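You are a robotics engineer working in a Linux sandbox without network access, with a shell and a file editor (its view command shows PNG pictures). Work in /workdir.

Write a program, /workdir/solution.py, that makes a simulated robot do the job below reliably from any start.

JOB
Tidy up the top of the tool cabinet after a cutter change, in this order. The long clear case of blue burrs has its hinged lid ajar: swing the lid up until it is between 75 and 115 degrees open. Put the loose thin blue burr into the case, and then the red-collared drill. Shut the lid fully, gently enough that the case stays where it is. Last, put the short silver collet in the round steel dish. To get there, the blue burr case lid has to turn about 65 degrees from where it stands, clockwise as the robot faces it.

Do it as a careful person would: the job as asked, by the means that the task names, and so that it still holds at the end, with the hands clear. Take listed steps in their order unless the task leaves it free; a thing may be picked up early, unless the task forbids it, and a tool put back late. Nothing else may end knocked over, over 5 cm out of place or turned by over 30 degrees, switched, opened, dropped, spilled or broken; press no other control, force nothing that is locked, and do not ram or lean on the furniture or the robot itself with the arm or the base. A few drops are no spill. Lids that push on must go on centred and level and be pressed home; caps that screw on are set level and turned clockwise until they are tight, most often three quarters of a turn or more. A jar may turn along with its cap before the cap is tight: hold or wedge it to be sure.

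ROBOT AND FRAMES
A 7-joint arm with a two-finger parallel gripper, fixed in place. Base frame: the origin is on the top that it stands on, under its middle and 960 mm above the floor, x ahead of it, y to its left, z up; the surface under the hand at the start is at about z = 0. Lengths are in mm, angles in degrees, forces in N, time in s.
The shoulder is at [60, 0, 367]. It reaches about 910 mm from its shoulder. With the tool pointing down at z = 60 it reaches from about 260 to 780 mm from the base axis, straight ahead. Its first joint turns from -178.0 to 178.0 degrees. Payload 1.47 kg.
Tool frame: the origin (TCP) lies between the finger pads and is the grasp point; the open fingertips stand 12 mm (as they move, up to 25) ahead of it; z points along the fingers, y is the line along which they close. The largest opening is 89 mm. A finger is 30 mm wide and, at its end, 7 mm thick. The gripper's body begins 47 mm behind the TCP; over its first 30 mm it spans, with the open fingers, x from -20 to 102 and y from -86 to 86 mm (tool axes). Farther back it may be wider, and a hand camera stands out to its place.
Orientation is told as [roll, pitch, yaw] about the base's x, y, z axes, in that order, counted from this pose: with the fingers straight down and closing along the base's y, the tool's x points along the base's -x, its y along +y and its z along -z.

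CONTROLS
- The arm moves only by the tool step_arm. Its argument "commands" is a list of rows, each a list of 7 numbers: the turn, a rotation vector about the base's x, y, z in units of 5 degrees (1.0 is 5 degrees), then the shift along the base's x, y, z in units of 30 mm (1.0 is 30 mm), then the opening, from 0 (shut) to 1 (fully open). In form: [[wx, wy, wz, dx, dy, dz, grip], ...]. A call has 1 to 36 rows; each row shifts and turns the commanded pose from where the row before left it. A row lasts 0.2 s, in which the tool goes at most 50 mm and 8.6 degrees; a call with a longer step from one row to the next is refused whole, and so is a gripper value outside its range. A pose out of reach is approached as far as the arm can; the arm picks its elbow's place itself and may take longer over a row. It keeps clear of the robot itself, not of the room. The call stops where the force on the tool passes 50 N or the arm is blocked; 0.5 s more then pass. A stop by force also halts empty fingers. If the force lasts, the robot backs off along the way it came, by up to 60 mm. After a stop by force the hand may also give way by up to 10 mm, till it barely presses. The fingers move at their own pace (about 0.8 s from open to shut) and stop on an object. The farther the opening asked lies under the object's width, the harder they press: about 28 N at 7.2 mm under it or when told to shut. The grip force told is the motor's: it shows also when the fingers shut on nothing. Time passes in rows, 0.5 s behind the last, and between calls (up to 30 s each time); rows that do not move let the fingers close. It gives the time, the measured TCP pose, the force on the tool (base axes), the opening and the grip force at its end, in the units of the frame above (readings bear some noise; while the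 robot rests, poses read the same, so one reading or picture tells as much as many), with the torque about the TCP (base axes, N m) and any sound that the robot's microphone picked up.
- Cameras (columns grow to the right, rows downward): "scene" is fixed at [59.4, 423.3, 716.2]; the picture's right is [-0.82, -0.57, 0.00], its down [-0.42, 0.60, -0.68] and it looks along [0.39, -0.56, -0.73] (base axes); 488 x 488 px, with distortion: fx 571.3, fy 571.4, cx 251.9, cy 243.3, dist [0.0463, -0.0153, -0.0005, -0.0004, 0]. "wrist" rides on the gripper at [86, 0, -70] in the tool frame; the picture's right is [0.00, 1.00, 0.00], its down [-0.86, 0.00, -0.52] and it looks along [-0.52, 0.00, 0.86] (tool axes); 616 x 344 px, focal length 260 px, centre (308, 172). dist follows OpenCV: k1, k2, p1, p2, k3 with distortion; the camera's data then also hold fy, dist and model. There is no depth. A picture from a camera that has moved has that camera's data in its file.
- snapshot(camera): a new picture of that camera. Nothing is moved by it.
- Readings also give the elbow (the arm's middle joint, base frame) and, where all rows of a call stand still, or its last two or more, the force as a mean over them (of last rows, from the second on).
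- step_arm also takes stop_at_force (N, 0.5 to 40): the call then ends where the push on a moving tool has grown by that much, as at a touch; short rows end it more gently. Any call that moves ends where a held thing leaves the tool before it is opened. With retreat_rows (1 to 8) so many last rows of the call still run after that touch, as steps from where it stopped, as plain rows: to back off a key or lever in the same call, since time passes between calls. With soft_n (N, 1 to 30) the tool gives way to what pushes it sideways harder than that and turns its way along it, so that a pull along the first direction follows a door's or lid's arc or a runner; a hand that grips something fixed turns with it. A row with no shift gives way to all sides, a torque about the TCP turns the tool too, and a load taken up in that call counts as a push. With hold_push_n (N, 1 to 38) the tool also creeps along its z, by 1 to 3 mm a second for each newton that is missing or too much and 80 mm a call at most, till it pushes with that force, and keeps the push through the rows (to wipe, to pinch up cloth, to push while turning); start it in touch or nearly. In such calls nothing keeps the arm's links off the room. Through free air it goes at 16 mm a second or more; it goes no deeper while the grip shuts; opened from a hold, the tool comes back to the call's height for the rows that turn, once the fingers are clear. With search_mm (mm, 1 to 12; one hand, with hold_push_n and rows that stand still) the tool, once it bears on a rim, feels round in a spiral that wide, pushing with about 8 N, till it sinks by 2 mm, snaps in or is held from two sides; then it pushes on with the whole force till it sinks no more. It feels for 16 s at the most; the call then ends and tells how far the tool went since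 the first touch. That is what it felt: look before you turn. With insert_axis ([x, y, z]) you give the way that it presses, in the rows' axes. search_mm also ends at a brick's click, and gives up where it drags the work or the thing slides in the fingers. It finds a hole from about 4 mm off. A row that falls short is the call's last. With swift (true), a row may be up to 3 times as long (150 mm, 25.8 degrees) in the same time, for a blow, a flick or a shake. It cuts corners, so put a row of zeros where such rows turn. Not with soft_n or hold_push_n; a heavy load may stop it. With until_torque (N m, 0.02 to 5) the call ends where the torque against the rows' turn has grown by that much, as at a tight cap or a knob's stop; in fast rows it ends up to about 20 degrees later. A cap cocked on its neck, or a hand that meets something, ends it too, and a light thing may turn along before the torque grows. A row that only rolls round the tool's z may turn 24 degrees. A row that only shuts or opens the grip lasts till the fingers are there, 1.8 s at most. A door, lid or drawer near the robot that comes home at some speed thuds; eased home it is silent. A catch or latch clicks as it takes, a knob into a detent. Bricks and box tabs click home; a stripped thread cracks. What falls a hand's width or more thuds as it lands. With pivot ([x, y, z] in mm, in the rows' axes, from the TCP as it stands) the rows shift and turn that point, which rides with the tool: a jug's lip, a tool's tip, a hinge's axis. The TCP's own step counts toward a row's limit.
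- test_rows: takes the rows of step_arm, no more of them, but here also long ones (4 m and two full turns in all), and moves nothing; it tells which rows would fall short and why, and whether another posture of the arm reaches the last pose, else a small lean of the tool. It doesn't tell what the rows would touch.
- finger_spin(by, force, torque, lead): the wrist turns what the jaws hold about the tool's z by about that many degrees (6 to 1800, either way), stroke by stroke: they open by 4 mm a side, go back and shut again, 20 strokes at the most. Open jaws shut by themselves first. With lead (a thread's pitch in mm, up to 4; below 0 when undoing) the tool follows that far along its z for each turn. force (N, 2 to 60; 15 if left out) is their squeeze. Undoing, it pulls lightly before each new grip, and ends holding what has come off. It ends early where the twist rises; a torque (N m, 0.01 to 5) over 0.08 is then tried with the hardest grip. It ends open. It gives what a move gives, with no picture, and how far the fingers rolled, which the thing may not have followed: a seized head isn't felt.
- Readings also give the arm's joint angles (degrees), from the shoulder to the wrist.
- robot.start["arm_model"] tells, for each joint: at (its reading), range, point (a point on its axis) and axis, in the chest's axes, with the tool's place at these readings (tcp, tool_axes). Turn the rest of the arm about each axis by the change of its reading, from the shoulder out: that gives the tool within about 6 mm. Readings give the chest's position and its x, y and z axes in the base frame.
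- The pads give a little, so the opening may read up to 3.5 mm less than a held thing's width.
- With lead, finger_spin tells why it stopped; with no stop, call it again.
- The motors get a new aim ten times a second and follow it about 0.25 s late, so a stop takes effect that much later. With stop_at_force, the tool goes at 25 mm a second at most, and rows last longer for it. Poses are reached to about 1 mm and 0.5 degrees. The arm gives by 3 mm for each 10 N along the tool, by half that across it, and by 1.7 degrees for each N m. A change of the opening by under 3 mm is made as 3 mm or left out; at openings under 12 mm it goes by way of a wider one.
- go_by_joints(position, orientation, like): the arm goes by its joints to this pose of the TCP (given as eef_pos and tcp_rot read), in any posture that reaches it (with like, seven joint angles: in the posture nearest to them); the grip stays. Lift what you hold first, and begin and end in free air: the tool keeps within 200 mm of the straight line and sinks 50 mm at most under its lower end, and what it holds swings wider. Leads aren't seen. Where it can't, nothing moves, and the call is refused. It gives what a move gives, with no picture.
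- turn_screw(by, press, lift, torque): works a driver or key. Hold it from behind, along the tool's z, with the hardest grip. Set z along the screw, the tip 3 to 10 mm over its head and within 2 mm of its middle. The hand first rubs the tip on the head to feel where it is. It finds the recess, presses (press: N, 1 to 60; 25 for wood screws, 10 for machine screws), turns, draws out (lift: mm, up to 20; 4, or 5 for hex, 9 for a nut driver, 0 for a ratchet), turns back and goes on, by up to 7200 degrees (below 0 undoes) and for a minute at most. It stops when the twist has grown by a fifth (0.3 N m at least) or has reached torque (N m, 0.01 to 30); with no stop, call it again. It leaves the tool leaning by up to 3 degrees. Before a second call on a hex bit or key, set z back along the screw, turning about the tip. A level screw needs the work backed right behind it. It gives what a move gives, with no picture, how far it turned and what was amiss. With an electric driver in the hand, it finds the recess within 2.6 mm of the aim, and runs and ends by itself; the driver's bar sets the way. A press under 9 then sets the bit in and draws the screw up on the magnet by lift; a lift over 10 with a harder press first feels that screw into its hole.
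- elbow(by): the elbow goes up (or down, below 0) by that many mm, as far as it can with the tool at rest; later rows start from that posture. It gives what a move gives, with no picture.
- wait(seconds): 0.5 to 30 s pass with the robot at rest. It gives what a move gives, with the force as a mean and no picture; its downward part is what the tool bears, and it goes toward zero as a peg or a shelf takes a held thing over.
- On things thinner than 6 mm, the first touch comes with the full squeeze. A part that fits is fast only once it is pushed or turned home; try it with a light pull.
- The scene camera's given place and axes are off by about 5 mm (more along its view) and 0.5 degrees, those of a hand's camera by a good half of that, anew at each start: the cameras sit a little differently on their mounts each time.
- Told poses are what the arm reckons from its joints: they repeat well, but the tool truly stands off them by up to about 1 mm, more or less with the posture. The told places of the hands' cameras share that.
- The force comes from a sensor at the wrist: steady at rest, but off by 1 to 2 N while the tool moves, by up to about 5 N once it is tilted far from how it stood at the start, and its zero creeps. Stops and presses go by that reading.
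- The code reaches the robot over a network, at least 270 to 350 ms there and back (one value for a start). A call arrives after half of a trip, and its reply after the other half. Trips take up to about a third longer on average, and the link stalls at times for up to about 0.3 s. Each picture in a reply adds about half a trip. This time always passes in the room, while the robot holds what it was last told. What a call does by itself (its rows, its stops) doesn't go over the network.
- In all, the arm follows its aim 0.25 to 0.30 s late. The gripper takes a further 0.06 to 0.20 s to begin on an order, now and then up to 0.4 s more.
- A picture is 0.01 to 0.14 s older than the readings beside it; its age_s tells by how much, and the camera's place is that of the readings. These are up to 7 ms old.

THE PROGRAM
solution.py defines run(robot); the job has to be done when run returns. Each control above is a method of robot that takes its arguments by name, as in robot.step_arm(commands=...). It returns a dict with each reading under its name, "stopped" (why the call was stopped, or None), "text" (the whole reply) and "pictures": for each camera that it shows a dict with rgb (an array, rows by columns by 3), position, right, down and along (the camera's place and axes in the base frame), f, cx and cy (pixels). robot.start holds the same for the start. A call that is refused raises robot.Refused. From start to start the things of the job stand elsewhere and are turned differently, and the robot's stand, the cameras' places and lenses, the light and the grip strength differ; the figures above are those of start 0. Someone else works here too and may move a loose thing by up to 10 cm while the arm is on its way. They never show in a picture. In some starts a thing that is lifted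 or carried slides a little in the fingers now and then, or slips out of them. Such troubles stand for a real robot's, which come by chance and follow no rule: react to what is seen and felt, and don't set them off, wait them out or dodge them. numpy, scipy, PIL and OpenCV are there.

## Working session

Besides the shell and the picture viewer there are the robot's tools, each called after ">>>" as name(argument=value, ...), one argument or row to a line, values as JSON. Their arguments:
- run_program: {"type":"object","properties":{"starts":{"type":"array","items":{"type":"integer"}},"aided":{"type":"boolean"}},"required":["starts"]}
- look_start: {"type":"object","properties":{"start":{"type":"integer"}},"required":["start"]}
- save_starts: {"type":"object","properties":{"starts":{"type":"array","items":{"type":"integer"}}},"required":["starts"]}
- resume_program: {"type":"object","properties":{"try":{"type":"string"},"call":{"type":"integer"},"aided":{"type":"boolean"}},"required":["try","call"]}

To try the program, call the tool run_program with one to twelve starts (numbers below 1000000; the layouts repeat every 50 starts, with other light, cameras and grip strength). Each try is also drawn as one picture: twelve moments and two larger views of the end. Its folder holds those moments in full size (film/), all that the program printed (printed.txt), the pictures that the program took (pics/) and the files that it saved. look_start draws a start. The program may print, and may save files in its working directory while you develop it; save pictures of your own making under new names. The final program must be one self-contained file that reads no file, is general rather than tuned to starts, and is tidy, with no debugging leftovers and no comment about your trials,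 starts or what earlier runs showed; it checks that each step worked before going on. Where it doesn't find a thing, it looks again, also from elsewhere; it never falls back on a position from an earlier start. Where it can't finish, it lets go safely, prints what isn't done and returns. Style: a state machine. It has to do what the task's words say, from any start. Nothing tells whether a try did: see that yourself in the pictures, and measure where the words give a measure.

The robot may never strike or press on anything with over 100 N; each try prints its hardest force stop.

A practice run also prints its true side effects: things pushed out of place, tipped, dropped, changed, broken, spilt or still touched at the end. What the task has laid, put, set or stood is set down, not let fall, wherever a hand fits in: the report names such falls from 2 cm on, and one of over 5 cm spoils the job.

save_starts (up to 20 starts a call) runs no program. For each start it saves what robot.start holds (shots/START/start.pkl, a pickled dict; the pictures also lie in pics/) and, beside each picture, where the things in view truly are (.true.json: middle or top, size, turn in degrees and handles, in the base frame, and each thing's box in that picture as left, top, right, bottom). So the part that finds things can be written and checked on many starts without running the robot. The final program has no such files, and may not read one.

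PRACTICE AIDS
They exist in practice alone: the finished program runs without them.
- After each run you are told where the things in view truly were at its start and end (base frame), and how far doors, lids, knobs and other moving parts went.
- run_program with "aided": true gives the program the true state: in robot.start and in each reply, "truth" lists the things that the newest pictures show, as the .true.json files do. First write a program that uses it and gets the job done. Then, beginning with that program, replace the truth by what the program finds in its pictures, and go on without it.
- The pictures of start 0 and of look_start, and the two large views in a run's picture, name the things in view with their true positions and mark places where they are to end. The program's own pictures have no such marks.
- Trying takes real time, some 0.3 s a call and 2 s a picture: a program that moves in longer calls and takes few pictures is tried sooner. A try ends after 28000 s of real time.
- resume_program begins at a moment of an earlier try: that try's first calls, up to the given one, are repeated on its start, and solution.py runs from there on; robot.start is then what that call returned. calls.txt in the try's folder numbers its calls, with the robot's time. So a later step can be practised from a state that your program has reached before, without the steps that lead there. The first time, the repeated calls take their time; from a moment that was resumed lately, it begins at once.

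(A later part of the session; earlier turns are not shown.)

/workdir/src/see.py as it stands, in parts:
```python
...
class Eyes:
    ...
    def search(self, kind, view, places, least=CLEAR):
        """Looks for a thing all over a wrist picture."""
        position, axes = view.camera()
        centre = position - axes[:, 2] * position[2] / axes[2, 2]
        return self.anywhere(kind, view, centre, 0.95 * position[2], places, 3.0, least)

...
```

>>> run_program(
  starts=[70,71,72,73,74,75,76,77,78,79,80,81],
  aided=true,
)

```text
start 70: the program ran to its end; ended at 189 s after 100 calls; force stops 0; side effects: none; picture: runs/035_start70/film.png
truly, at the start (base frame, mm): blue burr case lid middle [195.0, 388.0, 28.0], turned to 29.9 degrees (shut 0.0, open 175.0); 2.1 mm blue burr middle [113.0, 495.0, 1.0], turned -135.0 degrees; blue burr case middle [201.0, 385.0, 7.0], turned -115.0 degrees; red-collared drill middle [56.0, 438.0, 3.0], turned -135.0 degrees; spare collet middle [220.0, 275.0, 5.0], turned -135.0 degrees; screw dish middle [283.0, 455.0, 11.0], turned -44.0 degrees; spare nut middle [292.0, 477.0, 4.0], turned -24.0 degrees; 1.8 mm blue burr middle [190.0, 370.0, 7.0], turned -115.0 degrees; 1.7 mm blue burr middle [193.0, 377.0, 7.0], turned -115.0 degrees; 1.6 mm blue burr middle [196.0, 384.0, 7.0], turned -115.0 degrees; 1.5 mm blue burr middle [199.0, 390.0, 7.0], turned -115.0 degrees; 1.4 mm blue burr middle [202.0, 397.0, 7.0], turned -115.0 degrees; 1.2 mm blue burr middle [205.0, 404.0, 7.0], turned -115.0 degrees; collared gold burr middle [209.0, 410.0, 7.0], turned -115.0 degrees; 1.0 mm blue burr middle [212.0, 417.0, 7.0], turned -115.0 degrees; spare nut middle [264.0, 467.0, 4.0], turned -4.0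 degrees
truly, at the end (base frame, mm): blue burr case lid middle [200.0, 386.0, 15.0], turned to -0.0 degrees (shut 0.0, open 175.0); 2.1 mm blue burr middle [188.0, 363.0, 7.0], turned -116.0 degrees; blue burr case middle [199.0, 386.0, 7.0], turned -115.0 degrees; red-collared drill middle [189.0, 352.0, 8.0], turned -140.0 degrees; spare collet middle [281.0, 452.0, 6.0], turned -132.0 degrees; screw dish middle [283.0, 455.0, 11.0], turned -44.0 degrees; spare nut middle [264.0, 467.0, 4.0], turned -4.0 degrees; spare nut middle [276.0, 477.0, 4.0], turned -44.0 degrees; spare nut middle [292.0, 477.0, 4.0], turned -24.0 degrees; 1.0 mm blue burr middle [210.0, 418.0, 7.0], turned -115.0 degrees; collared gold burr middle [207.0, 411.0, 7.0], turned -115.0 degrees; 1.2 mm blue burr middle [204.0, 404.0, 7.0], turned -115.0 degrees; 1.4 mm blue burr middle [200.0, 398.0, 7.0], turned -115.0 degrees; 1.5 mm blue burr middle [197.0, 391.0, 7.0], turned -115.0 degrees; 1.6 mm blue burr middle [194.0, 384.0, 7.0], turned -115.0 degrees; 1.7 mm blue burr middle [191.0, 378.0, 7.0], turned -115.0 degrees
truly, parts that move: blue burr case lid turns from 0 (shut) to 175 (open) degrees: 29.9 at the start, -0 to 103.5 on the way, -0 at the end; top tool cabinet drawer slides from 0 (shut) to 375 (open) mm: 0 at the start, 0 to 0 on the way, 0 at the end
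> survey > open_lid > open_lid > pick:burr > lay_in_case:burr [hand guess -1.1 seen -2.8/0 true -0.4 z1.9 tilt 90] > check_case:burr [bed (26.0, 4.0) ([25.5, -0.2, 7.0], 90) lid 103] > pick:drill > lay_in_case:drill [hand guess -4.4 seen -5.0/0 true -5.5 z3.9 tilt 89] > check_case:drill [bed (35.0, 12.0) ([35.4, 2.2, 9.0], 108) lid 104] > shut_lid > pick:collet > lay_in_dish:collet > check_dish:collet [added 242] Done.

start 71: the program ran to its end; ended at 214 s after 120 calls; force stops 1, the hardest at 50 N; side effects: none; picture: runs/035_start71/film.png
truly, at the start (base frame, mm): blue burr case lid middle [361.0, 140.0, 28.0], turned to 29.9 degrees (shut 0.0, open 175.0); 2.1 mm blue burr middle [380.0, 270.0, 1.0], turned 180.0 degrees; blue burr case middle [357.0, 135.0, 7.0], turned 145.0 degrees; red-collared drill middle [300.0, 270.0, 3.0], turned 180.0 degrees; spare collet middle [300.0, 39.0, 5.0], turned 180.0 degrees; screw dish middle [466.0, 0.0, 11.0], turned 53.0 degrees; 1.8 mm blue burr middle [344.0, 149.0, 7.0], turned 145.0 degrees; 1.7 mm blue burr middle [350.0, 144.0, 7.0], turned 145.0 degrees; 1.6 mm blue burr middle [356.0, 140.0, 7.0], turned 145.0 degrees; 1.5 mm blue burr middle [362.0, 136.0, 7.0], turned 145.0 degrees; 1.4 mm blue burr middle [368.0, 132.0, 7.0], turned 145.0 degrees; 1.2 mm blue burr middle [374.0, 128.0, 7.0], turned 145.0 degrees; collared gold burr middle [380.0, 124.0, 7.0], turned 145.0 degrees; 1.0 mm blue burr middle [387.0, 119.0, 7.0], turned 145.0 degrees; top tool cabinet drawer middle [180.0, 219.0, -88.0], slid to 0.0 (shut 0.0, open 375.0)
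truly, at the end (base frame, mm): blue burr case lid middle [359.0, 137.0, 15.0], turned to -0.0 degrees (shut 0.0, open 175.0); 2.1 mm blue burr middle [337.0, 151.0, 7.0], turned 146.0 degrees; blue burr case middle [359.0, 138.0, 7.0], turned 145.0 degrees; red-collared drill middle [327.0, 154.0, 8.0], turned -34.0 degrees; spare collet middle [463.0, -2.0, 6.0], turned 176.0 degrees; screw dish middle [466.0, 0.0, 11.0], turned 53.0 degrees; spare nut middle [458.0, -20.0, 4.0], turned 93.0 degrees; spare nut middle [446.0, -10.0, 4.0], turned 53.0 degrees; spare nut middle [444.0, 6.0, 4.0], turned 73.0 degrees; 1.0 mm blue burr middle [389.0, 122.0, 7.0], turned 145.0 degrees; collared gold burr middle [383.0, 126.0, 7.0], turned 145.0 degrees; 1.2 mm blue burr middle [377.0, 131.0, 7.0], turned 145.0 degrees; 1.4 mm blue burr middle [371.0, 135.0, 7.0], turned 145.0 degrees; 1.5 mm blue burr middle [365.0, 139.0, 7.0], turned 145.0 degrees; 1.6 mm blue burr middle [359.0, 143.0, 7.0], turned 145.0 degrees; 1.7 mm blue burr middle [353.0, 147.0, 7.0], turned 145.0 degrees
truly, parts that move: blue burr case lid turns from 0 (shut) to 175 (open) degrees: 29.9 at the start, -0 to 101.4 on the way, -0 at the end; top tool cabinet drawer slides from 0 (shut) to 375 (open) mm: 0 at the start, 0 to 0 on the way, 0 at the end
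> survey > open_lid > open_lid > pick:burr > lay_in_case:burr lay_in_case: stopped in row 20: the held thing left the tool; the commanded pose is now the measured one
> recover > check_case:burr [bed None ([62.3, 80.2, 1.0], 90) lid 102] > pick:burr > lay_in_case:burr [hand guess -0.7 seen -0.2/0 true 1.4 z2.8 tilt 91] > check_case:burr [bed (26.0, 4.0) ([25.5, 2.0, 7.0], 90) lid 101] > pick:drill > lay_in_case:drill [hand guess 5.1 seen 3.7/0 true 5.5 z6.2 tilt 90] > check_case:drill [bed (34.5, 10.0) ([36.3, 2.2, 9.0], 108) lid 102] > shut_lid > pick:collet > lay_in_dish:collet > check_dish:collet [added 244] Done.

start 72: the program ran to its end; ended at 322 s after 193 calls; force stops 0; side effects: none; picture: runs/035_start72/film.png
truly, at the start (base frame, mm): blue burr case lid middle [390.0, 165.0, 28.0], turned to 29.9 degrees (shut 0.0, open 175.0); 2.1 mm blue burr middle [430.0, 270.0, 1.0], turned 180.0 degrees; blue burr case middle [392.0, 159.0, 7.0], turned -163.0 degrees; red-collared drill middle [350.0, 270.0, 3.0], turned 180.0 degrees; spare collet middle [350.0, 39.0, 5.0], turned 180.0 degrees; screw dish middle [514.0, 116.0, 11.0], turned 151.0 degrees; 1.8 mm blue burr middle [373.0, 157.0, 7.0], turned -163.0 degrees; 1.7 mm blue burr middle [380.0, 159.0, 7.0], turned -163.0 degrees; 1.6 mm blue burr middle [387.0, 162.0, 7.0], turned -163.0 degrees; 1.5 mm blue burr middle [394.0, 164.0, 7.0], turned -163.0 degrees; 1.4 mm blue burr middle [401.0, 166.0, 7.0], turned -163.0 degrees; 1.2 mm blue burr middle [408.0, 168.0, 7.0], turned -163.0 degrees; top tool cabinet drawer middle [230.0, 219.0, -88.0], slid to 0.0 (shut 0.0, open 375.0); collared gold burr middle [416.0, 170.0, 7.0], turned -163.0 degrees; 1.0 mm blue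 burr middle [423.0, 172.0, 7.0], turned -163.0 degrees
truly, at the end (base frame, mm): blue burr case lid middle [391.0, 162.0, 15.0], turned to -0.0 degrees (shut 0.0, open 175.0); 2.1 mm blue burr middle [367.0, 153.0, 7.0], turned -165.0 degrees; blue burr case middle [391.0, 162.0, 7.0], turned -164.0 degrees; red-collared drill middle [359.0, 155.0, 9.0], turned 16.0 degrees; spare collet middle [514.0, 111.0, 6.0], turned -164.0 degrees; screw dish middle [514.0, 116.0, 11.0], turned 151.0 degrees; spare nut middle [535.0, 110.0, 4.0], turned -169.0 degrees; spare nut middle [527.0, 97.0, 4.0], turned 151.0 degrees; spare nut middle [510.0, 93.0, 4.0], turned 171.0 degrees; 1.0 mm blue burr middle [422.0, 175.0, 7.0], turned -164.0 degrees; collared gold burr middle [415.0, 173.0, 7.0], turned -164.0 degrees; 1.2 mm blue burr middle [408.0, 171.0, 7.0], turned -164.0 degrees; 1.4 mm blue burr middle [401.0, 169.0, 7.0], turned -164.0 degrees; 1.5 mm blue burr middle [394.0, 167.0, 7.0], turned -164.0 degrees; 1.6 mm blue burr middle [387.0, 165.0, 7.0], turned -164.0 degrees; 1.7 mm blue burr middle [379.0, 163.0, 7.0], turned -164.0 degrees
truly, parts that move: blue burr case lid turns from 0 (shut) to 175 (open) degrees: 29.9 at the start, -0 to 102.9 on the way, -0 at the end; top tool cabinet drawer slides from 0 (shut) to 375 (open) mm: 0 at the start, 0 to 0 on the way, 0 at the end
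> survey > open_lid > open_lid > pick:burr > make_room:burr > pick:burr > make_room:burr > pick:burr > make_room:burr > pick:burr > lay_in_case:burr lay_in_case: stopped in row 25: the held thing left the tool; the commanded pose is now the measured one
> recover > check_case:burr [bed None ([44.6, 90.2, 1.0], 90) lid 103] > pick:burr > lay_in_case:burr [hand guess -6.2 seen -6.5/0 true -8.7 z1.1 tilt 90] > check_case:burr [bed (26.0, 4.0) ([26.2, 0.8, 7.0], 90) lid 103] > pick:drill > lay_in_case:drill lay_in_case: stopped in row 19: the held thing left the tool; the commanded pose is now the measured one
> recover > check_case:drill [bed None ([103.1, 32.9, 3.0], 90) lid 103] > pick:drill > pick:drill > lay_in_case:drill [hand guess -5.2 seen -5.2/0 true -7.1 z3.1 tilt 90] > check_case:drill [bed (33.0, 7.0) ([33.7, -2.4, 9.0], 86) lid 102] > shut_lid > pick:collet > lay_in_dish:collet > check_dish:collet [added 248] Done.

start 73: the program ran to its end; ended at 182 s after 99 calls; force stops 0; side effects: none; picture: runs/035_start73/film.png
truly, at the start (base frame, mm): blue burr case lid middle [330.0, -227.0, 28.0], turned to 29.9 degrees (shut 0.0, open 175.0); 2.1 mm blue burr middle [460.0, -148.0, 1.0], turned 135.0 degrees; blue burr case middle [332.0, -233.0, 7.0], turned -164.0 degrees; red-collared drill middle [403.0, -92.0, 3.0], turned 135.0 degrees; spare collet middle [240.0, -255.0, 5.0], turned 135.0 degrees; screw dish middle [326.0, -405.0, 11.0], turned 18.0 degrees; 1.0 mm blue burr middle [363.0, -220.0, 7.0], turned -164.0 degrees; collared gold burr middle [356.0, -222.0, 7.0], turned -164.0 degrees; 1.2 mm blue burr middle [349.0, -224.0, 7.0], turned -164.0 degrees; 1.4 mm blue burr middle [342.0, -226.0, 7.0], turned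 -164.0 degrees; 1.5 mm blue burr middle [335.0, -229.0, 7.0], turned -164.0 degrees; 1.6 mm blue burr middle [328.0, -231.0, 7.0], turned -164.0 degrees; 1.7 mm blue burr middle [321.0, -233.0, 7.0], turned -164.0 degrees; 1.8 mm blue burr middle [314.0, -235.0, 7.0], turned -164.0 degrees; top tool cabinet drawer middle [282.0, -43.0, -88.0], slid to 0.0 (shut 0.0, open 375.0)
truly, at the end (base frame, mm): blue burr case lid middle [332.0, -232.0, 15.0], turned to -0.0 degrees (shut 0.0, open 175.0); 2.1 mm blue burr middle [307.0, -239.0, 7.0], turned -164.0 degrees; blue burr case middle [331.0, -231.0, 7.0], turned -164.0 degrees; red-collared drill middle [299.0, -239.0, 9.0], turned -157.0 degrees; spare collet middle [325.0, -402.0, 6.0], turned 134.0 degrees; screw dish middle [326.0, -405.0, 11.0], turned 18.0 degrees; spare nut middle [308.0, -416.0, 4.0], turned 58.0 degrees; spare nut middle [312.0, -387.0, 4.0], turned 38.0 degrees; spare nut middle [304.0, -402.0, 4.0], turned 18.0 degrees; 1.8 mm blue burr middle [313.0, -232.0, 7.0], turned -164.0 degrees; 1.7 mm blue burr middle [320.0, -230.0, 7.0], turned -164.0 degrees; 1.6 mm blue burr middle [327.0, -228.0, 7.0], turned -164.0 degrees; 1.5 mm blue burr middle [334.0, -226.0, 7.0], turned -164.0 degrees; 1.4 mm blue burr middle [341.0, -224.0, 7.0], turned -164.0 degrees; 1.2 mm blue burr middle [348.0, -222.0, 7.0], turned -164.0 degrees; collared gold burr middle [355.0, -220.0, 7.0], turned -164.0 degrees
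truly, parts that move: blue burr case lid turns from 0 (shut) to 175 (open) degrees: 29.9 at the start, -0 to 101.6 on the way, -0 at the end; top tool cabinet drawer slides from 0 (shut) to 375 (open) mm: 0 at the start, 0 to 0 on the way, 0 at the end
> survey > open_lid > open_lid > pick:burr > lay_in_case:burr [hand guess -0.4 seen -1.5/0 true -2.3 z1.4 tilt 90] > check_case:burr [bed (26.0, 3.0) ([26.2, 0.8, 7.0], 90) lid 102] > pick:drill > lay_in_case:drill [hand guess -4.7 seen -5.8/0 true -5.6 z4.0 tilt 90] > check_case:drill [bed (33.5, 7.0) ([33.9, -1.4, 9.0], 86) lid 102] > shut_lid > pick:collet > lay_in_dish:collet > check_dish:collet [added 263] Done.

start 74: the program ran to its end; ended at 188 s after 100 calls; force stops 0; side effects: none; picture: runs/035_start74/film.png
truly, at the start (base frame, mm): blue burr case lid middle [393.0, 173.0, 28.0], turned to 29.9 degrees (shut 0.0, open 175.0); 2.1 mm blue burr middle [430.0, 270.0, 1.0], turned 180.0 degrees; blue burr case middle [400.0, 173.0, 7.0], turned -94.0 degrees; red-collared drill middle [350.0, 270.0, 3.0], turned 180.0 degrees; spare collet middle [350.0, 39.0, 5.0], turned 180.0 degrees; screw dish middle [520.0, 115.0, 11.0], turned 163.0 degrees; 1.8 mm blue burr middle [395.0, 155.0, 7.0], turned -94.0 degrees; 1.7 mm blue burr middle [395.0, 162.0, 7.0], turned -94.0 degrees; 1.6 mm blue burr middle [396.0, 169.0, 7.0], turned -94.0 degrees; 1.5 mm blue burr middle [396.0, 177.0, 7.0], turned -94.0 degrees; 1.4 mm blue burr middle [397.0, 184.0, 7.0], turned -94.0 degrees; 1.2 mm blue burr middle [397.0, 191.0, 7.0], turned -94.0 degrees; collared gold burr middle [398.0, 199.0, 7.0], turned -94.0 degrees; 1.0 mm blue burr middle [399.0, 206.0, 7.0], turned -94.0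 degrees; spare nut middle [521.0, 91.0, 4.0], turned -177.0 degrees; spare nut middle [536.0, 99.0, 4.0], turned 163.0 degrees
truly, at the end (base frame, mm): blue burr case lid middle [396.0, 173.0, 15.0], turned to -0.0 degrees (shut 0.0, open 175.0); 2.1 mm blue burr middle [392.0, 147.0, 7.0], turned -95.0 degrees; blue burr case middle [395.0, 173.0, 7.0], turned -95.0 degrees; red-collared drill middle [390.0, 140.0, 9.0], turned -102.0 degrees; spare collet middle [517.0, 115.0, 6.0], turned -173.0 degrees; screw dish middle [520.0, 115.0, 11.0], turned 163.0 degrees; spare nut middle [542.0, 113.0, 4.0], turned -157.0 degrees; spare nut middle [536.0, 99.0, 4.0], turned 163.0 degrees; spare nut middle [521.0, 91.0, 4.0], turned -177.0 degrees; 1.8 mm blue burr middle [390.0, 155.0, 7.0], turned -95.0 degrees; 1.7 mm blue burr middle [390.0, 162.0, 7.0], turned -95.0 degrees; 1.6 mm blue burr middle [391.0, 170.0, 7.0], turned -95.0 degrees; 1.5 mm blue burr middle [391.0, 177.0, 7.0], turned -95.0 degrees; 1.4 mm blue burr middle [392.0, 184.0, 7.0], turned -95.0 degrees; 1.2 mm blue burr middle [393.0, 192.0, 7.0], turned -95.0 degrees; collared gold burr middle [393.0, 199.0, 7.0], turned -95.0 degrees
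truly, parts that move: blue burr case lid turns from 0 (shut) to 175 (open) degrees: 29.9 at the start, -0 to 103 on the way, -0 at the end; top tool cabinet drawer slides from 0 (shut) to 375 (open) mm: 0 at the start, 0 to 0 on the way, 0 at the end; second tool cabinet drawer slides from 0 (shut) to 375 (open) mm: 0 at the start, 0 to 0 on the way, 0 at the end
> survey > open_lid > open_lid > pick:burr > lay_in_case:burr [hand guess 0.1 seen 0.0/0 true 0.5 z1.3 tilt 90] > check_case:burr [bed (26.0, 2.0) ([26.2, -0.7, 7.0], 90) lid 103] > pick:drill > lay_in_case:drill [hand guess -4.1 seen -4.8/0 true -4.3 z3.4 tilt 89] > check_case:drill [bed (34.5, 8.0) ([34.2, -1.0, 9.0], 93) lid 103] > shut_lid > pick:collet > lay_in_dish:collet > check_dish:collet [added 226] Done.

start 75: the program ran to its end; ended at 206 s after 108 calls; force stops 0; side effects: none; picture: runs/035_start75/film.png
truly, at the start (base frame, mm): blue burr case lid middle [391.0, 141.0, 28.0], turned to 29.9 degrees (shut 0.0, open 175.0); 2.1 mm blue burr middle [430.0, 270.0, 1.0], turned 180.0 degrees; blue burr case middle [388.0, 135.0, 7.0], turned 151.0 degrees; red-collared drill middle [350.0, 270.0, 3.0], turned 180.0 degrees; spare collet middle [350.0, 39.0, 5.0], turned 180.0 degrees; screw dish middle [317.0, -45.0, 11.0], turned -74.0 degrees; spare nut middle [336.0, -31.0, 4.0], turned -54.0 degrees; spare nut middle [321.0, -23.0, 4.0], turned -74.0 degrees; spare nut middle [306.0, -26.0, 4.0], turned -34.0 degrees; 1.0 mm blue burr middle [419.0, 122.0, 7.0], turned 151.0 degrees; collared gold burr middle [412.0, 126.0, 7.0], turned 151.0 degrees; 1.2 mm blue burr middle [406.0, 129.0, 7.0], turned 151.0 degrees; 1.4 mm blue burr middle [400.0,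 133.0, 7.0], turned 151.0 degrees; 1.5 mm blue burr middle [393.0, 137.0, 7.0], turned 151.0 degrees; 1.6 mm blue burr middle [387.0, 140.0, 7.0], turned 151.0 degrees; 1.7 mm blue burr middle [380.0, 144.0, 7.0], turned 151.0 degrees
truly, at the end (base frame, mm): blue burr case lid middle [389.0, 136.0, 15.0], turned to -0.0 degrees (shut 0.0, open 175.0); 2.1 mm blue burr middle [366.0, 148.0, 7.0], turned 150.0 degrees; blue burr case middle [389.0, 137.0, 7.0], turned 150.0 degrees; red-collared drill middle [356.0, 150.0, 9.0], turned 127.0 degrees; spare collet middle [311.0, -43.0, 6.0], turned 171.0 degrees; screw dish middle [317.0, -45.0, 11.0], turned -74.0 degrees; spare nut middle [306.0, -26.0, 4.0], turned -34.0 degrees; spare nut middle [321.0, -23.0, 4.0], turned -74.0 degrees; spare nut middle [336.0, -31.0, 4.0], turned -54.0 degrees; collared gold burr middle [413.0, 127.0, 7.0], turned 150.0 degrees; 1.0 mm blue burr middle [420.0, 124.0, 7.0], turned 150.0 degrees; 1.2 mm blue burr middle [407.0, 131.0, 7.0], turned 150.0 degrees; 1.4 mm blue burr middle [401.0, 135.0, 7.0], turned 150.0 degrees; 1.5 mm blue burr middle [394.0, 138.0, 7.0], turned 150.0 degrees; 1.6 mm blue burr middle [388.0, 142.0, 7.0], turned 150.0 degrees; 1.7 mm blue burr middle [382.0, 146.0, 7.0], turned 150.0 degrees
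truly, parts that move: blue burr case lid turns from 0 (shut) to 175 (open) degrees: 29.9 at the start, -0 to 99.8 on the way, -0 at the end; top tool cabinet drawer slides from 0 (shut) to 375 (open) mm: 0 at the start, 0 to 0 on the way, 0 at the end; second tool cabinet drawer slides from 0 (shut) to 375 (open) mm: 0 at the start, 0 to 0 on the way, 0 at the end
> survey > open_lid > open_lid > pick:burr > lay_in_case:burr [hand guess -0.3 seen -1.0/0 true 0.3 z2.2 tilt 90] > check_case:burr [bed (26.0, 4.0) ([25.9, 1.1, 7.0], 90) lid 100] > pick:drill > pick:drill > lay_in_case:drill [hand guess -4.4 seen -5.1/0 true -5.8 z3.6 tilt 89] > check_case:drill [bed (33.0, 11.0) ([34.8, 1.6, 9.0], 108) lid 99] > shut_lid > pick:collet > lay_in_dish:collet > check_dish:collet [added 547] Done.

start 76: the program ran to its end; ended at 184 s after 99 calls; force stops 0; side effects: none; picture: runs/035_start76/film.png
truly, at the start (base frame, mm): blue burr case lid middle [338.0, 80.0, 28.0], turned to 29.9 degrees (shut 0.0, open 175.0); 2.1 mm blue burr middle [380.0, 220.0, 1.0], turned 180.0 degrees; blue burr case middle [340.0, 74.0, 7.0], turned -162.0 degrees; red-collared drill middle [300.0, 220.0, 3.0], turned 180.0 degrees; spare collet middle [300.0, -11.0, 5.0], turned 180.0 degrees; screw dish middle [463.0, 153.0, 11.0], turned 146.0 degrees; spare nut middle [483.0, 145.0, 4.0], turned -174.0 degrees; spare nut middle [474.0, 133.0, 4.0], turned 146.0 degrees; spare nut middle [457.0, 130.0, 4.0], turned 166.0 degrees; 1.0 mm blue burr middle [370.0, 88.0, 7.0], turned -162.0 degrees; collared gold burr middle [363.0, 86.0, 7.0], turned -162.0 degrees; 1.2 mm blue burr middle [356.0, 83.0, 7.0], turned -162.0 degrees; 1.4 mm blue burr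 middle [349.0, 81.0, 7.0], turned -162.0 degrees; 1.5 mm blue burr middle [342.0, 79.0, 7.0], turned -162.0 degrees; 1.6 mm blue burr middle [335.0, 76.0, 7.0], turned -162.0 degrees; 1.7 mm blue burr middle [328.0, 74.0, 7.0], turned -162.0 degrees
truly, at the end (base frame, mm): blue burr case lid middle [338.0, 76.0, 15.0], turned to -0.0 degrees (shut 0.0, open 175.0); 2.1 mm blue burr middle [314.0, 67.0, 7.0], turned -164.0 degrees; blue burr case middle [338.0, 76.0, 7.0], turned -162.0 degrees; red-collared drill middle [306.0, 67.0, 9.0], turned -170.0 degrees; spare collet middle [467.0, 152.0, 6.0], turned -153.0 degrees; screw dish middle [463.0, 153.0, 11.0], turned 146.0 degrees; spare nut middle [483.0, 145.0, 4.0], turned -174.0 degrees; spare nut middle [474.0, 133.0, 4.0], turned 146.0 degrees; spare nut middle [457.0, 130.0, 4.0], turned 166.0 degrees; 1.0 mm blue burr middle [368.0, 91.0, 7.0], turned -162.0 degrees; collared gold burr middle [361.0, 88.0, 7.0], turned -162.0 degrees; 1.2 mm blue burr middle [354.0, 86.0, 7.0], turned -162.0 degrees; 1.4 mm blue burr middle [347.0, 84.0, 7.0], turned -162.0 degrees; 1.5 mm blue burr middle [340.0, 81.0, 7.0], turned -162.0 degrees; 1.6 mm blue burr middle [333.0, 79.0, 7.0], turned -162.0 degrees; 1.7 mm blue burr middle [326.0, 77.0, 7.0], turned -162.0 degrees
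truly, parts that move: blue burr case lid turns from 0 (shut) to 175 (open) degrees: 29.9 at the start, -0 to 102.8 on the way, -0 at the end; top tool cabinet drawer slides from 0 (shut) to 375 (open) mm: 0 at the start, 0 to 0 on the way, 0 at the end
> survey > open_lid > open_lid > pick:burr > lay_in_case:burr [hand guess 0.3 seen -1.2/0 true -1.8 z1.5 tilt 90] > check_case:burr [bed (26.0, 4.0) ([26.9, 1.8, 7.0], 90) lid 103] > pick:drill > lay_in_case:drill [hand guess -4.7 seen -4.7/0 true -4.8 z3.8 tilt 90] > check_case:drill [bed (34.0, 8.0) ([34.2, -1.6, 9.0], 93) lid 102] > shut_lid > pick:collet > lay_in_dish:collet > check_dish:collet [added 193] Done.

start 77: the program ran to its end; ended at 181 s after 100 calls; force stops 0; side effects: none; picture: runs/035_start77/film.png
truly, at the start (base frame, mm): blue burr case lid middle [404.0, 175.0, 28.0], turned to 29.9 degrees (shut 0.0, open 175.0); 2.1 mm blue burr middle [430.0, 270.0, 1.0], turned 180.0 degrees; blue burr case middle [399.0, 180.0, 7.0], turned 42.0 degrees; red-collared drill middle [350.0, 270.0, 3.0], turned 180.0 degrees; spare collet middle [350.0, 39.0, 5.0], turned 180.0 degrees; screw dish middle [494.0, 21.0, 11.0], turned -25.0 degrees; 1.8 mm blue burr middle [415.0, 189.0, 7.0], turned 42.0 degrees; 1.7 mm blue burr middle [410.0, 184.0, 7.0], turned 42.0 degrees; 1.6 mm blue burr middle [404.0, 179.0, 7.0], turned 42.0 degrees; 1.5 mm blue burr middle [399.0, 174.0, 7.0], turned 42.0 degrees; 1.4 mm blue burr middle [394.0, 170.0, 7.0], turned 42.0 degrees; 1.2 mm blue burr middle [388.0, 165.0, 7.0], turned 42.0 degrees; collared gold burr middle [383.0, 160.0, 7.0], turned 42.0 degrees; 1.0 mm blue burr middle [377.0, 155.0, 7.0], turned 42.0 degrees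; spare nut middle [496.0, 44.0, 4.0], turned -5.0 degrees; spare nut middle [480.0, 38.0, 4.0], turned -25.0 degrees
truly, at the end (base frame, mm): blue burr case lid middle [402.0, 178.0, 15.0], turned to -0.0 degrees (shut 0.0, open 175.0); 2.1 mm blue burr middle [419.0, 197.0, 7.0], turned 43.0 degrees; blue burr case middle [402.0, 178.0, 7.0], turned 42.0 degrees; red-collared drill middle [425.0, 203.0, 8.0], turned 14.0 degrees; spare collet middle [496.0, 22.0, 6.0], turned 178.0 degrees; screw dish middle [494.0, 21.0, 11.0], turned -25.0 degrees; spare nut middle [473.0, 25.0, 4.0], turned 15.0 degrees; spare nut middle [480.0, 38.0, 4.0], turned -25.0 degrees; spare nut middle [496.0, 44.0, 4.0], turned -5.0 degrees; 1.0 mm blue burr middle [380.0, 153.0, 7.0], turned 42.0 degrees; collared gold burr middle [385.0, 158.0, 7.0], turned 42.0 degrees; 1.2 mm blue burr middle [391.0, 163.0, 7.0], turned 42.0 degrees; 1.4 mm blue burr middle [396.0, 168.0, 7.0], turned 42.0 degrees; 1.5 mm blue burr middle [402.0, 173.0, 7.0], turned 42.0 degrees; 1.6 mm blue burr middle [407.0, 177.0, 7.0], turned 42.0 degrees; 1.7 mm blue burr middle [413.0, 182.0, 7.0], turned 42.0 degrees
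truly, parts that move: blue burr case lid turns from 0 (shut) to 175 (open) degrees: 29.9 at the start, -0 to 104.3 on the way, -0 at the end; top tool cabinet drawer slides from 0 (shut) to 375 (open) mm: 0 at the start, 0 to 0 on the way, 0 at the end
> survey > open_lid > open_lid > pick:burr > lay_in_case:burr [hand guess 7.3 seen 9.5/0 true 8.6 z1.6 tilt 90] > check_case:burr [bed (25.5, 4.0) ([24.7, 2.0, 7.0], 90) lid 104] > pick:drill > lay_in_case:drill [hand guess -5.0 seen -5.5/0 true -3.4 z2.9 tilt 89] > check_case:drill [bed (34.0, 13.0) ([33.2, 2.4, 8.0], 105) lid 105] > shut_lid > pick:collet > lay_in_dish:collet > check_dish:collet [added 255] Done.

start 78: the program ran to its end; ended at 232 s after 137 calls; force stops 0; side effects: none; picture: runs/035_start78/film.png
truly, at the start (base frame, mm): blue burr case lid middle [391.0, 128.0, 28.0], turned to 29.9 degrees (shut 0.0, open 175.0); 2.1 mm blue burr middle [430.0, 270.0, 1.0], turned 180.0 degrees; blue burr case middle [394.0, 122.0, 7.0], turned -153.0 degrees; red-collared drill middle [350.0, 270.0, 3.0], turned 180.0 degrees; spare collet middle [350.0, 39.0, 5.0], turned 180.0 degrees; screw dish middle [297.0, -40.0, 11.0], turned 96.0 degrees; 1.0 mm blue burr middle [422.0, 141.0, 7.0], turned -153.0 degrees; collared gold burr middle [415.0, 137.0, 7.0], turned -153.0 degrees; 1.2 mm blue burr middle [409.0, 134.0, 7.0], turned -153.0 degrees; 1.4 mm blue burr middle [402.0, 130.0, 7.0], turned -153.0 degrees; 1.5 mm blue burr middle [395.0, 127.0, 7.0], turned -153.0 degrees; 1.6 mm blue burr middle [389.0, 124.0, 7.0], turned -153.0 degrees; 1.7 mm blue burr middle [382.0, 120.0, 7.0], turned -153.0 degrees; 1.8 mm blue burr middle [376.0, 117.0, 7.0], turned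 -153.0 degrees; top tool cabinet drawer middle [230.0, 219.0, -88.0], slid to 0.0 (shut 0.0, open 375.0)
truly, at the end (base frame, mm): blue burr case lid middle [392.0, 125.0, 15.0], turned to -0.0 degrees (shut 0.0, open 175.0); 2.1 mm blue burr middle [372.0, 110.0, 9.0], turned -154.0 degrees; blue burr case middle [391.0, 125.0, 7.0], turned -153.0 degrees; red-collared drill middle [361.0, 112.0, 9.0], turned 33.0 degrees; spare collet middle [298.0, -41.0, 6.0], turned 80.0 degrees; screw dish middle [297.0, -40.0, 11.0], turned 96.0 degrees; spare nut middle [304.0, -60.0, 4.0], turned 136.0 degrees; spare nut middle [289.0, -61.0, 4.0], turned 96.0 degrees; spare nut middle [276.0, -51.0, 4.0], turned 116.0 degrees; 1.8 mm blue burr middle [373.0, 121.0, 7.0], turned -153.0 degrees; 1.7 mm blue burr middle [380.0, 124.0, 7.0], turned -153.0 degrees; 1.6 mm blue burr middle [386.0, 127.0, 7.0], turned -153.0 degrees; 1.5 mm blue burr middle [393.0, 131.0, 7.0], turned -153.0 degrees; 1.4 mm blue burr middle [399.0, 134.0, 7.0], turned -153.0 degrees; 1.2 mm blue burr middle [406.0, 137.0, 7.0], turned -153.0 degrees; collared gold burr middle [412.0, 141.0, 7.0], turned -153.0 degrees
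truly, parts that move: blue burr case lid turns from 0 (shut) to 175 (open) degrees: 29.9 at the start, -0 to 101.8 on the way, -0 at the end; top tool cabinet drawer slides from 0 (shut) to 375 (open) mm: 0 at the start, 0 to 0 on the way, 0 at the end
> survey > open_lid > open_lid > pick:burr > lay_in_case:burr [hand guess -0.4 seen -3.0/0 true -2.9 z1.6 tilt 90] > check_case:burr [bed (25.0, 3.0) ([23.7, 0.3, 9.0], 110) lid 102] > pick:drill > pick:drill > lay_in_case:drill lay_in_case: stopped in row 20: the held thing left the tool; the commanded pose is now the measured one
> recover > check_case:drill [bed None ([92.6, -3.4, 3.0], 90) lid 102] > pick:drill > lay_in_case:drill [hand guess -5.1 seen -6.3/0 true -6.2 z4.3 tilt 88] > check_case:drill [bed (34.0, 8.0) ([32.6, -2.0, 9.0], 86) lid 102] > shut_lid > pick:collet > lay_in_dish:collet > check_dish:collet [added 267] Done.

start 79: the program ran to its end; ended at 208 s after 120 calls; force stops 0; side effects: none; picture: runs/035_start79/film.png
truly, at the start (base frame, mm): blue burr case lid middle [397.0, 114.0, 28.0], turned to 29.9 degrees (shut 0.0, open 175.0); 2.1 mm blue burr middle [430.0, 270.0, 1.0], turned 180.0 degrees; blue burr case middle [394.0, 120.0, 7.0], turned 30.0 degrees; red-collared drill middle [350.0, 270.0, 3.0], turned 180.0 degrees; spare collet middle [350.0, 39.0, 5.0], turned 180.0 degrees; screw dish middle [484.0, 11.0, 11.0], turned -2.0 degrees; 1.8 mm blue burr middle [412.0, 126.0, 7.0], turned 30.0 degrees; 1.7 mm blue burr middle [406.0, 122.0, 7.0], turned 30.0 degrees; 1.6 mm blue burr middle [399.0, 118.0, 7.0], turned 30.0 degrees; 1.5 mm blue burr middle [393.0, 115.0, 7.0], turned 30.0 degrees; 1.4 mm blue burr middle [386.0, 111.0, 7.0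], turned 30.0 degrees; 1.2 mm blue burr middle [380.0, 107.0, 7.0], turned 30.0 degrees; collared gold burr middle [374.0, 104.0, 7.0], turned 30.0 degrees; 1.0 mm blue burr middle [367.0, 100.0, 7.0], turned 30.0 degrees
truly, at the end (base frame, mm): blue burr case lid middle [396.0, 118.0, 15.0], turned to -0.0 degrees (shut 0.0, open 175.0); 2.1 mm blue burr middle [417.0, 131.0, 7.0], turned 31.0 degrees; blue burr case middle [396.0, 118.0, 7.0], turned 30.0 degrees; red-collared drill middle [425.0, 140.0, 9.0], turned 11.0 degrees; spare collet middle [485.0, 14.0, 6.0], turned 176.0 degrees; screw dish middle [484.0, 11.0, 11.0], turned -2.0 degrees; spare nut middle [463.0, 7.0, 4.0], turned 38.0 degrees; spare nut middle [464.0, 22.0, 4.0], turned -2.0 degrees; spare nut middle [477.0, 33.0, 4.0], turned 18.0 degrees; 1.8 mm blue burr middle [414.0, 124.0, 7.0], turned 30.0 degrees; 1.7 mm blue burr middle [408.0, 120.0, 7.0], turned 30.0 degrees; 1.6 mm blue burr middle [401.0, 116.0, 7.0], turned 30.0 degrees; 1.5 mm blue burr middle [395.0, 113.0, 7.0], turned 30.0 degrees; 1.4 mm blue burr middle [388.0, 109.0, 7.0], turned 30.0 degrees; 1.2 mm blue burr middle [382.0, 105.0, 7.0], turned 30.0 degrees; collared gold burr middle [376.0, 102.0, 7.0], turned 30.0 degrees
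truly, parts that move: blue burr case lid turns from 0 (shut) to 175 (open) degrees: 29.9 at the start, -0 to 101.6 on the way, -0 at the end; top tool cabinet drawer slides from 0 (shut) to 375 (open) mm: 0 at the start, 0 to 0 on the way, 0 at the end
> survey > open_lid > open_lid > pick:burr > lay_in_case:burr lay_in_case: stopped in row 11: the held thing left the tool; the commanded pose is now the measured one
> recover > check_case:burr [bed None ([64.0, 102.8, 1.0], 90) lid 102] > pick:burr > lay_in_case:burr [hand guess 0.2 seen 0.5/0 true -1.3 z2.2 tilt 90] > check_case:burr [bed (25.0, 3.0) ([25.6, 0.3, 7.0], 90) lid 102] > pick:drill > lay_in_case:drill [hand guess -5.1 seen -6.0/0 true -5.6 z3.7 tilt 89] > check_case:drill [bed (34.5, 12.0) ([36.0, 2.3, 9.0], 108) lid 102] > shut_lid > pick:collet > lay_in_dish:collet > check_dish:collet [added 233] Done.

start 80: the program ran to its end; ended at 183 s after 99 calls; force stops 0; side effects: none; picture: runs/035_start80/film.png
truly, at the start (base frame, mm): blue burr case lid middle [403.0, 150.0, 28.0], turned to 29.9 degrees (shut 0.0, open 175.0); 2.1 mm blue burr middle [430.0, 270.0, 1.0], turned 180.0 degrees; blue burr case middle [410.0, 150.0, 7.0], turned -90.0 degrees; red-collared drill middle [350.0, 270.0, 3.0], turned 180.0 degrees; spare collet middle [350.0, 39.0, 5.0], turned 180.0 degrees; screw dish middle [305.0, 141.0, 11.0], turned 133.0 degrees; 1.8 mm blue burr middle [406.0, 131.0, 7.0], turned -90.0 degrees; 1.7 mm blue burr middle [406.0, 139.0, 7.0], turned -90.0 degrees; 1.6 mm blue burr middle [406.0, 146.0, 7.0], turned -90.0 degrees; 1.5 mm blue burr middle [406.0, 153.0, 7.0], turned -90.0 degrees; 1.4 mm blue burr middle [406.0, 161.0, 7.0], turned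 -90.0 degrees; 1.2 mm blue burr middle [406.0, 168.0, 7.0], turned -90.0 degrees; collared gold burr middle [406.0, 176.0, 7.0], turned -90.0 degrees; 1.0 mm blue burr middle [406.0, 183.0, 7.0], turned -90.0 degrees; spare nut middle [323.0, 129.0, 4.0], turned 173.0 degrees; spare nut middle [311.0, 119.0, 4.0], turned 133.0 degrees
truly, at the end (base frame, mm): blue burr case lid middle [409.0, 150.0, 15.0], turned to -0.0 degrees (shut 0.0, open 175.0); 2.1 mm blue burr middle [410.0, 124.0, 7.0], turned -91.0 degrees; blue burr case middle [408.0, 150.0, 7.0], turned -90.0 degrees; red-collared drill middle [411.0, 116.0, 8.0], turned -118.0 degrees; spare collet middle [298.0, 141.0, 6.0], turned -150.0 degrees; screw dish middle [305.0, 141.0, 11.0], turned 133.0 degrees; spare nut middle [323.0, 129.0, 4.0], turned 173.0 degrees; spare nut middle [311.0, 119.0, 4.0], turned 133.0 degrees; spare nut middle [294.0, 120.0, 4.0], turned 153.0 degrees; 1.6 mm blue burr middle [404.0, 146.0, 7.0], turned -90.0 degrees; 1.7 mm blue burr middle [404.0, 139.0, 7.0], turned -90.0 degrees; 1.5 mm blue burr middle [404.0, 154.0, 7.0], turned -90.0 degrees; 1.8 mm blue burr middle [404.0, 132.0, 7.0], turned -90.0 degrees; 1.4 mm blue burr middle [404.0, 161.0, 7.0], turned -90.0 degrees; 1.2 mm blue burr middle [404.0, 168.0, 7.0], turned -90.0 degrees; collared gold burr middle [404.0, 176.0, 7.0], turned -90.0 degrees
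truly, parts that move: blue burr case lid turns from 0 (shut) to 175 (open) degrees: 29.9 at the start, -0 to 102.8 on the way, -0 at the end
> survey > open_lid > open_lid > pick:burr > lay_in_case:burr [hand guess -0.3 seen -0.8/0 true -0.5 z1.2 tilt 90] > check_case:burr [bed (26.0, 4.0) ([26.0, 1.0, 7.0], 90) lid 103] > pick:drill > lay_in_case:drill [hand guess -4.4 seen -5.6/0 true -5.2 z3.4 tilt 89] > check_case:drill [bed (33.5, 13.0) ([34.0, 2.0, 8.0], 105) lid 103] > shut_lid > pick:collet > lay_in_dish:collet > check_dish:collet [added 252] Done.

start 81: the program ran to its end; ended at 181 s after 99 calls; force stops 0; side effects: none; picture: runs/035_start81/film.png
truly, at the start (base frame, mm): blue burr case lid middle [341.0, 117.0, 28.0], turned to 29.9 degrees (shut 0.0, open 175.0); 2.1 mm blue burr middle [380.0, 270.0, 1.0], turned 180.0 degrees; blue burr case middle [345.0, 112.0, 7.0], turned -143.0 degrees; red-collared drill middle [300.0, 270.0, 3.0], turned 180.0 degrees; spare collet middle [300.0, 39.0, 5.0], turned 180.0 degrees; screw dish middle [370.0, -49.0, 11.0], turned -71.0 degrees; spare nut middle [388.0, -34.0, 4.0], turned -51.0 degrees; spare nut middle [373.0, -27.0, 4.0], turned -71.0 degrees; spare nut middle [358.0, -31.0, 4.0], turned -31.0 degrees; 1.8 mm blue burr middle [328.0, 104.0, 7.0], turned -143.0 degrees; 1.7 mm blue burr middle [334.0, 108.0, 7.0], turned -143.0 degrees; 1.6 mm blue burr middle [340.0, 113.0, 7.0], turned -143.0 degrees; 1.5 mm blue burr middle [346.0, 117.0, 7.0], turned -143.0 degrees; 1.4 mm blue burr middle [351.0, 122.0, 7.0], turned -143.0 degrees; 1.2 mm blue burr middle [357.0, 126.0, 7.0], turned -143.0 degrees; collared gold burr middle [363.0, 130.0, 7.0], turned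 -143.0 degrees
truly, at the end (base frame, mm): blue burr case lid middle [343.0, 114.0, 15.0], turned to -0.0 degrees (shut 0.0, open 175.0); 2.1 mm blue burr middle [324.0, 97.0, 7.0], turned -144.0 degrees; blue burr case middle [343.0, 114.0, 7.0], turned -144.0 degrees; red-collared drill middle [318.0, 92.0, 8.0], turned -167.0 degrees; spare collet middle [370.0, -49.0, 6.0], turned 172.0 degrees; screw dish middle [370.0, -49.0, 11.0], turned -71.0 degrees; spare nut middle [358.0, -31.0, 4.0], turned -31.0 degrees; spare nut middle [373.0, -27.0, 4.0], turned -71.0 degrees; spare nut middle [388.0, -34.0, 4.0], turned -51.0 degrees; 1.8 mm blue burr middle [326.0, 107.0, 7.0], turned -143.0 degrees; 1.7 mm blue burr middle [332.0, 111.0, 7.0], turned -143.0 degrees; 1.6 mm blue burr middle [338.0, 115.0, 7.0], turned -143.0 degrees; 1.5 mm blue burr middle [344.0, 120.0, 7.0], turned -143.0 degrees; 1.4 mm blue burr middle [350.0, 124.0, 7.0], turned -143.0 degrees; 1.2 mm blue burr middle [355.0, 128.0, 7.0], turned -143.0 degrees; collared gold burr middle [361.0, 133.0, 7.0], turned -144.0 degrees
truly, parts that move: blue burr case lid turns from 0 (shut) to 175 (open) degrees: 29.9 at the start, -0 to 101.8 on the way, -0 at the end; top tool cabinet drawer slides from 0 (shut) to 375 (open) mm: 0 at the start, 0 to 0 on the way, 0 at the end
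> survey > open_lid > open_lid > pick:burr > lay_in_case:burr [hand guess -1.1 seen -1.8/0 true -0.5 z1.4 tilt 90] > check_case:burr [bed (26.0, 4.0) ([26.2, 2.0, 7.0], 90) lid 102] > pick:drill > lay_in_case:drill [hand guess -5.9 seen -5.8/0 true -4.9 z3.0 tilt 90] > check_case:drill [bed (33.0, 14.0) ([33.2, 3.1, 8.0], 104) lid 102] > shut_lid > pick:collet > lay_in_dish:collet > check_dish:collet [added 265] Done.
```

```bash
cd /workdir; n=$(grep -n -i "passed\|50 N\|force on the tool" runs/035_start71/log.txt | grep -v "changed by as much" | head -1 | cut -d: -f1); echo $n; sed -n "$((n-8)),$((n+5))p" runs/035_start71/log.txt | cut -c1-330| sed -e 's/J \[[^]]*\]//'; grep -n "drill" runs/035_start71/eyes.txt | head; echo; grep -h -B3 -A2 "passed\|over 50" runs/024_start22/log.txt | cut -c1-300 | sed -e 's/J \[[^]]*\]//'
```

```text
48
40 pick:burr step 7  [261.5, 107.0, 104.7] [0, 0, 152] F [-0.5, 0.5, -0.2] gap 48.3  85.0  
41 pick:burr snapshot {'camera': 'wrist'}
42 pick:burr step 3  [262.3, 108.0, 64.9] [0, 0, 151] F [-0.4, 0.4, 0.0] gap 48.3  87.0  
43 pick:burr snapshot {'camera': 'wrist'}
44 pick:burr step 3  [261.8, 107.5, 47.2] [0, 0, 153] F [0.0, 0.4, -0.1] gap 48.3  89.0  
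45 pick:burr step 7 2.5 [261.6, 107.1, 27.6] [0, 0, 153] F [-0.3, 0.3, 0.0] gap 48.3  91.2  
46 pick:burr step 8 2.5 [262.4, 107.7, 23.3] [0, 0, 153] F [-0.2, 0.4, 0.1] gap 48.3  93.1 stopped in row 5: the force on the tool changed by as much as was aske 
47 pick:burr step 1  [262.4, 107.9, 23.2] [0, 0, 153] F [1.3, 0.0, 2.7] gap 48.3  94.2  
48 pick:burr step 2  [262.0, 106.9, 24.4] [0, 0, 153] F [-0.3, 0.7, 1.1] gap 38.0  95.5 stopped in row 1: the force on the tool passed its limit at 50 N (the  
49 pick:burr step 2  [262.1, 106.8, 24.4] [0, 0, 153] F [-0.4, 0.2, 0.5] gap 38.0  96.7  
50 pick:burr step 4  [261.7, 106.3, 50.1] [0, 0, 153] F [-0.3, 0.2, -0.1] gap 38.0  98.3  
51 lay_in_case:burr step 5  [299.4, 98.2, 50.3] [0, 0, 145] F [-0.2, 0.4, 0.0] gap 38.0  100.2  
52 lay_in_case:burr snapshot {'camera': 'wrist'}
53 lay_in_case:burr step 6  [336.6, 150.6, 50.1] [0, 0, 145] F [-0.1, 0.3, 0.1] gap 38.0  102.7  
7:7 pick:burr find drill [-0.2 -0.3 -7.8  0. ]
17:17 pick:drill search drill [-0.3  0.3 -6.5  0. ]
18:18 pick:drill find drill [-0.4  1.2  1.   0. ]
19:19 pick:drill find drill [0.2 0.7 0.2 0. ]
20:20 lay_in_case:drill find case [ 1.5  0.8 -0.  -0. ]
21:22 check_case:drill search case [1.2 0.3 0.2 0.2]

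63 pick:drill step 7 2.5 [349.3, 276.5, 29.8] [0, 0, -89] F [-0.3, -0.1, 0.2] gap 21.9  119.7  
64 pick:drill step 8 2.5 [349.5, 276.8, 25.4] [0, 0, -89] F [-0.5, -0.3, 0.6] gap 22.5  121.7 stopped in row 6: the force on the tool changed by as much as was aske 
65 pick:drill step 1  [349.7, 276.8, 26.4] [0, 0, -89] F [-0.4, -0.2, 0.2] gap 21.9  122.7  
66 pick:drill step 2  [350.9, 278.4, 30.3] [0, 0, -89] F [0.4, 0.4, 6.0] gap 0.0  124.7 stopped in row 2: the force on the tool passed its limit at 50 N (the  
67 pick:drill step 2  [350.5, 277.8, 30.5] [0, 0, -89] F [0.1, 0.6, 2.7] gap 0.0  125.9  
68 pick:drill step 2  [349.8, 276.1, 29.4] [0, 0, -89] F [-0.5, -0.2, 0.3] gap 14.1  127.3  
```

```bash
cd /workdir; ls runs/035_start71; sed -n 46,50p runs/035_start71/calls.txt | cut -c1-500; grep -l "passed its limit" runs/*/log.txt; grep -h "passed its limit" runs/*/log.txt | cut -c1-200 | sed -e 's/J \[[^]]*\]//'
python3 - <<'E'
import glob,re,numpy as np
# z rise and force at the end of each shut on a rod
R={}
for f in sorted(glob.glob('/workdir/runs/03[145]*/log.txt')):
    L=[l for l in open(f)]
    prev=None
    for l in L:
        m=re.search(r'^(\d+) (\S+) step (\d+) (\S*) (\[[^\]]*\]) (\[[^\]]*\]) F (\[[^\]]*\]) gap (\S+)',l)
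        if not m: continue
        cur=(m.group(2),int(m.group(3)),eval(m.group(5)),eval(m.group(7)),float(m.group(8)))
        if prev and cur[0].startswith('pick') and prev[1]==1 and cur[1]==2 and cur[4]<prev[4]-3:
            R.setdefault(cur[0],[]).append((cur[2][2]-prev[2][2],np.hypot(*np.subtract(cur[2][:2],prev[2][:2])),prev[3][2],cur[3][2],cur[4]))
        prev=cur
for k,v in R.items():
    v=np.array(v); print(k,len(v)); print(np.percentile(v,[0,10,50,90,100],axis=0).round(1))
E
```

```text
calls.txt
eyes.txt
film
film.png
log.txt
pics
printed.txt
solution.py
views.pkl
46 93.1 s step_arm
47 94.2 s step_arm
48 95.5 s step_arm
49 96.7 s step_arm
50 98.3 s step_arm
runs/024_start22/log.txt
runs/026_start4/log.txt
runs/035_start71/log.txt
66 pick:drill step 2  [350.9, 278.4, 30.3] [0, 0, -89] F [0.4, 0.4, 6.0] gap 0.0  124.7 stopped in row 2: the force on the tool passed its limit at 50 N (the  
6 open_lid:open step 6  [289.4, 270.6, 286.9] [-7, 2, -138] F [1.1, -1.9, -1.4] gap 88.9  14.9 stopped in row 5: the force on the tool passed its limit at 80 N (the  
7 recover:open go_b 0  [303.2, 280.7, 275.9] [-6, 9, -135] F [-0.7, -1.0, -1.7] gap 88.9  16.6 the force on the tool passed its limit at 52 N (the readings are from  
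8 recover:open go_b 0  [307.6, 281.5, 271.2] [-6, 8, -136] F [-0.3, 0.2, -0.3] gap 88.9  17.9 the force on the tool passed its limit at 50 N (the readings are from  
9 recover:open go_b 0  [311.1, 281.8, 267.3] [-6, 8, -136] F [0.2, 0.2, 0.0] gap 88.9  19.3 the force on the tool passed its limit at 50 N (the readings are from  
10 recover:open go_b 0  [313.4, 281.0, 264.4] [-6, 8, -136] F [-0.3, -0.1, -0.3] gap 88.9  20.5 the force on the tool passed its limit at 50 N (the readings are from  
11 recover:open go_b 0  [316.9, 282.0, 260.0] [-6, 8, -136] F [-0.3, -0.1, -0.8] gap 88.9  21.8 the force on the tool passed its limit at 50 N (the readings are from  
12 recover:open go_b 0  [320.9, 281.6, 256.3] [-5, 8, -136] F [-0.5, 0.0, -0.7] gap 88.9  23.1 the force on the tool passed its limit at 50 N (the readings are from  
13 recover:open go_b 0  [328.3, 281.0, 247.2] [-4, 8, -137] F [-0.2, -0.5, -1.0] gap 88.9  24.5 the force on the tool passed its limit at 50 N (the readings are from  
14 recover:open go_b 0  [334.6, 278.4, 240.6] [-3, 7, -137] F [-0.4, -0.4, 0.1] gap 88.9  25.8 the force on the tool passed its limit at 60 N (the readings are from  
15 recover:open go_b 0  [340.3, 274.3, 236.8] [-2, 4, -137] F [-0.3, 0.2, -0.6] gap 88.9  27.1 the force on the tool passed its limit at 50 N (the readings are from  
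21 open_lid:open step 6  [289.4, 272.7, 286.9] [-6, 2, -136] F [-1.0, 1.1, -0.2] gap 88.9  40.6 stopped in row 5: the force on the tool passed its limit at 66 N (the  
22 recover:open go_b 0  [296.3, 272.1, 282.1] [-4, 2, -135] F [0.1, 0.3, -0.4] gap 88.9  41.9 the force on the tool passed its limit at 50 N (the readings are from  
23 recover:open go_b 0  [306.3, 277.0, 267.7] [-4, 7, -135] F [0.2, -0.4, -0.1] gap 88.9  43.2 the force on the tool passed its limit at 50 N (the readings are from  
48 pick:burr step 2  [262.0, 106.9, 24.4] [0, 0, 153] F [-0.3, 0.7, 1.1] gap 38.0  95.5 stopped in row 1: the force on the tool passed its limit at 50 N (the  
pick:burr 41
[[ 0.7  0.   1.9  1.1  0. ]
 [ 0.9  0.2  2.3  4.2 37.9]
 [ 1.2  0.7  2.6  5.  38. ]
 [ 1.4  1.   3.   6.1 38.1]
 [ 1.5  1.1  3.3  6.6 38.2]]
pick:drill 39
[[-0.5  0.  -0.4 -0.1  0. ]
 [-0.4  0.1  0.1  0.1  7. ]
 [-0.3  0.2  0.4  2.   7.2]
 [-0.2  0.9  0.7  2.7  7.3]
 [-0.1  1.3  3.3  4.2  7.3]]
pick:collet 36
[[-0.2  0.  -0.4 -0.4 11. ]
 [-0.1  0.  -0.2 -0.2 11.1]
 [-0.   0.1  0.   0.  11.2]
 [ 0.   0.2  0.3  0.4 11.3]
 [ 0.1  0.9  0.5  0.8 11.3]]
```

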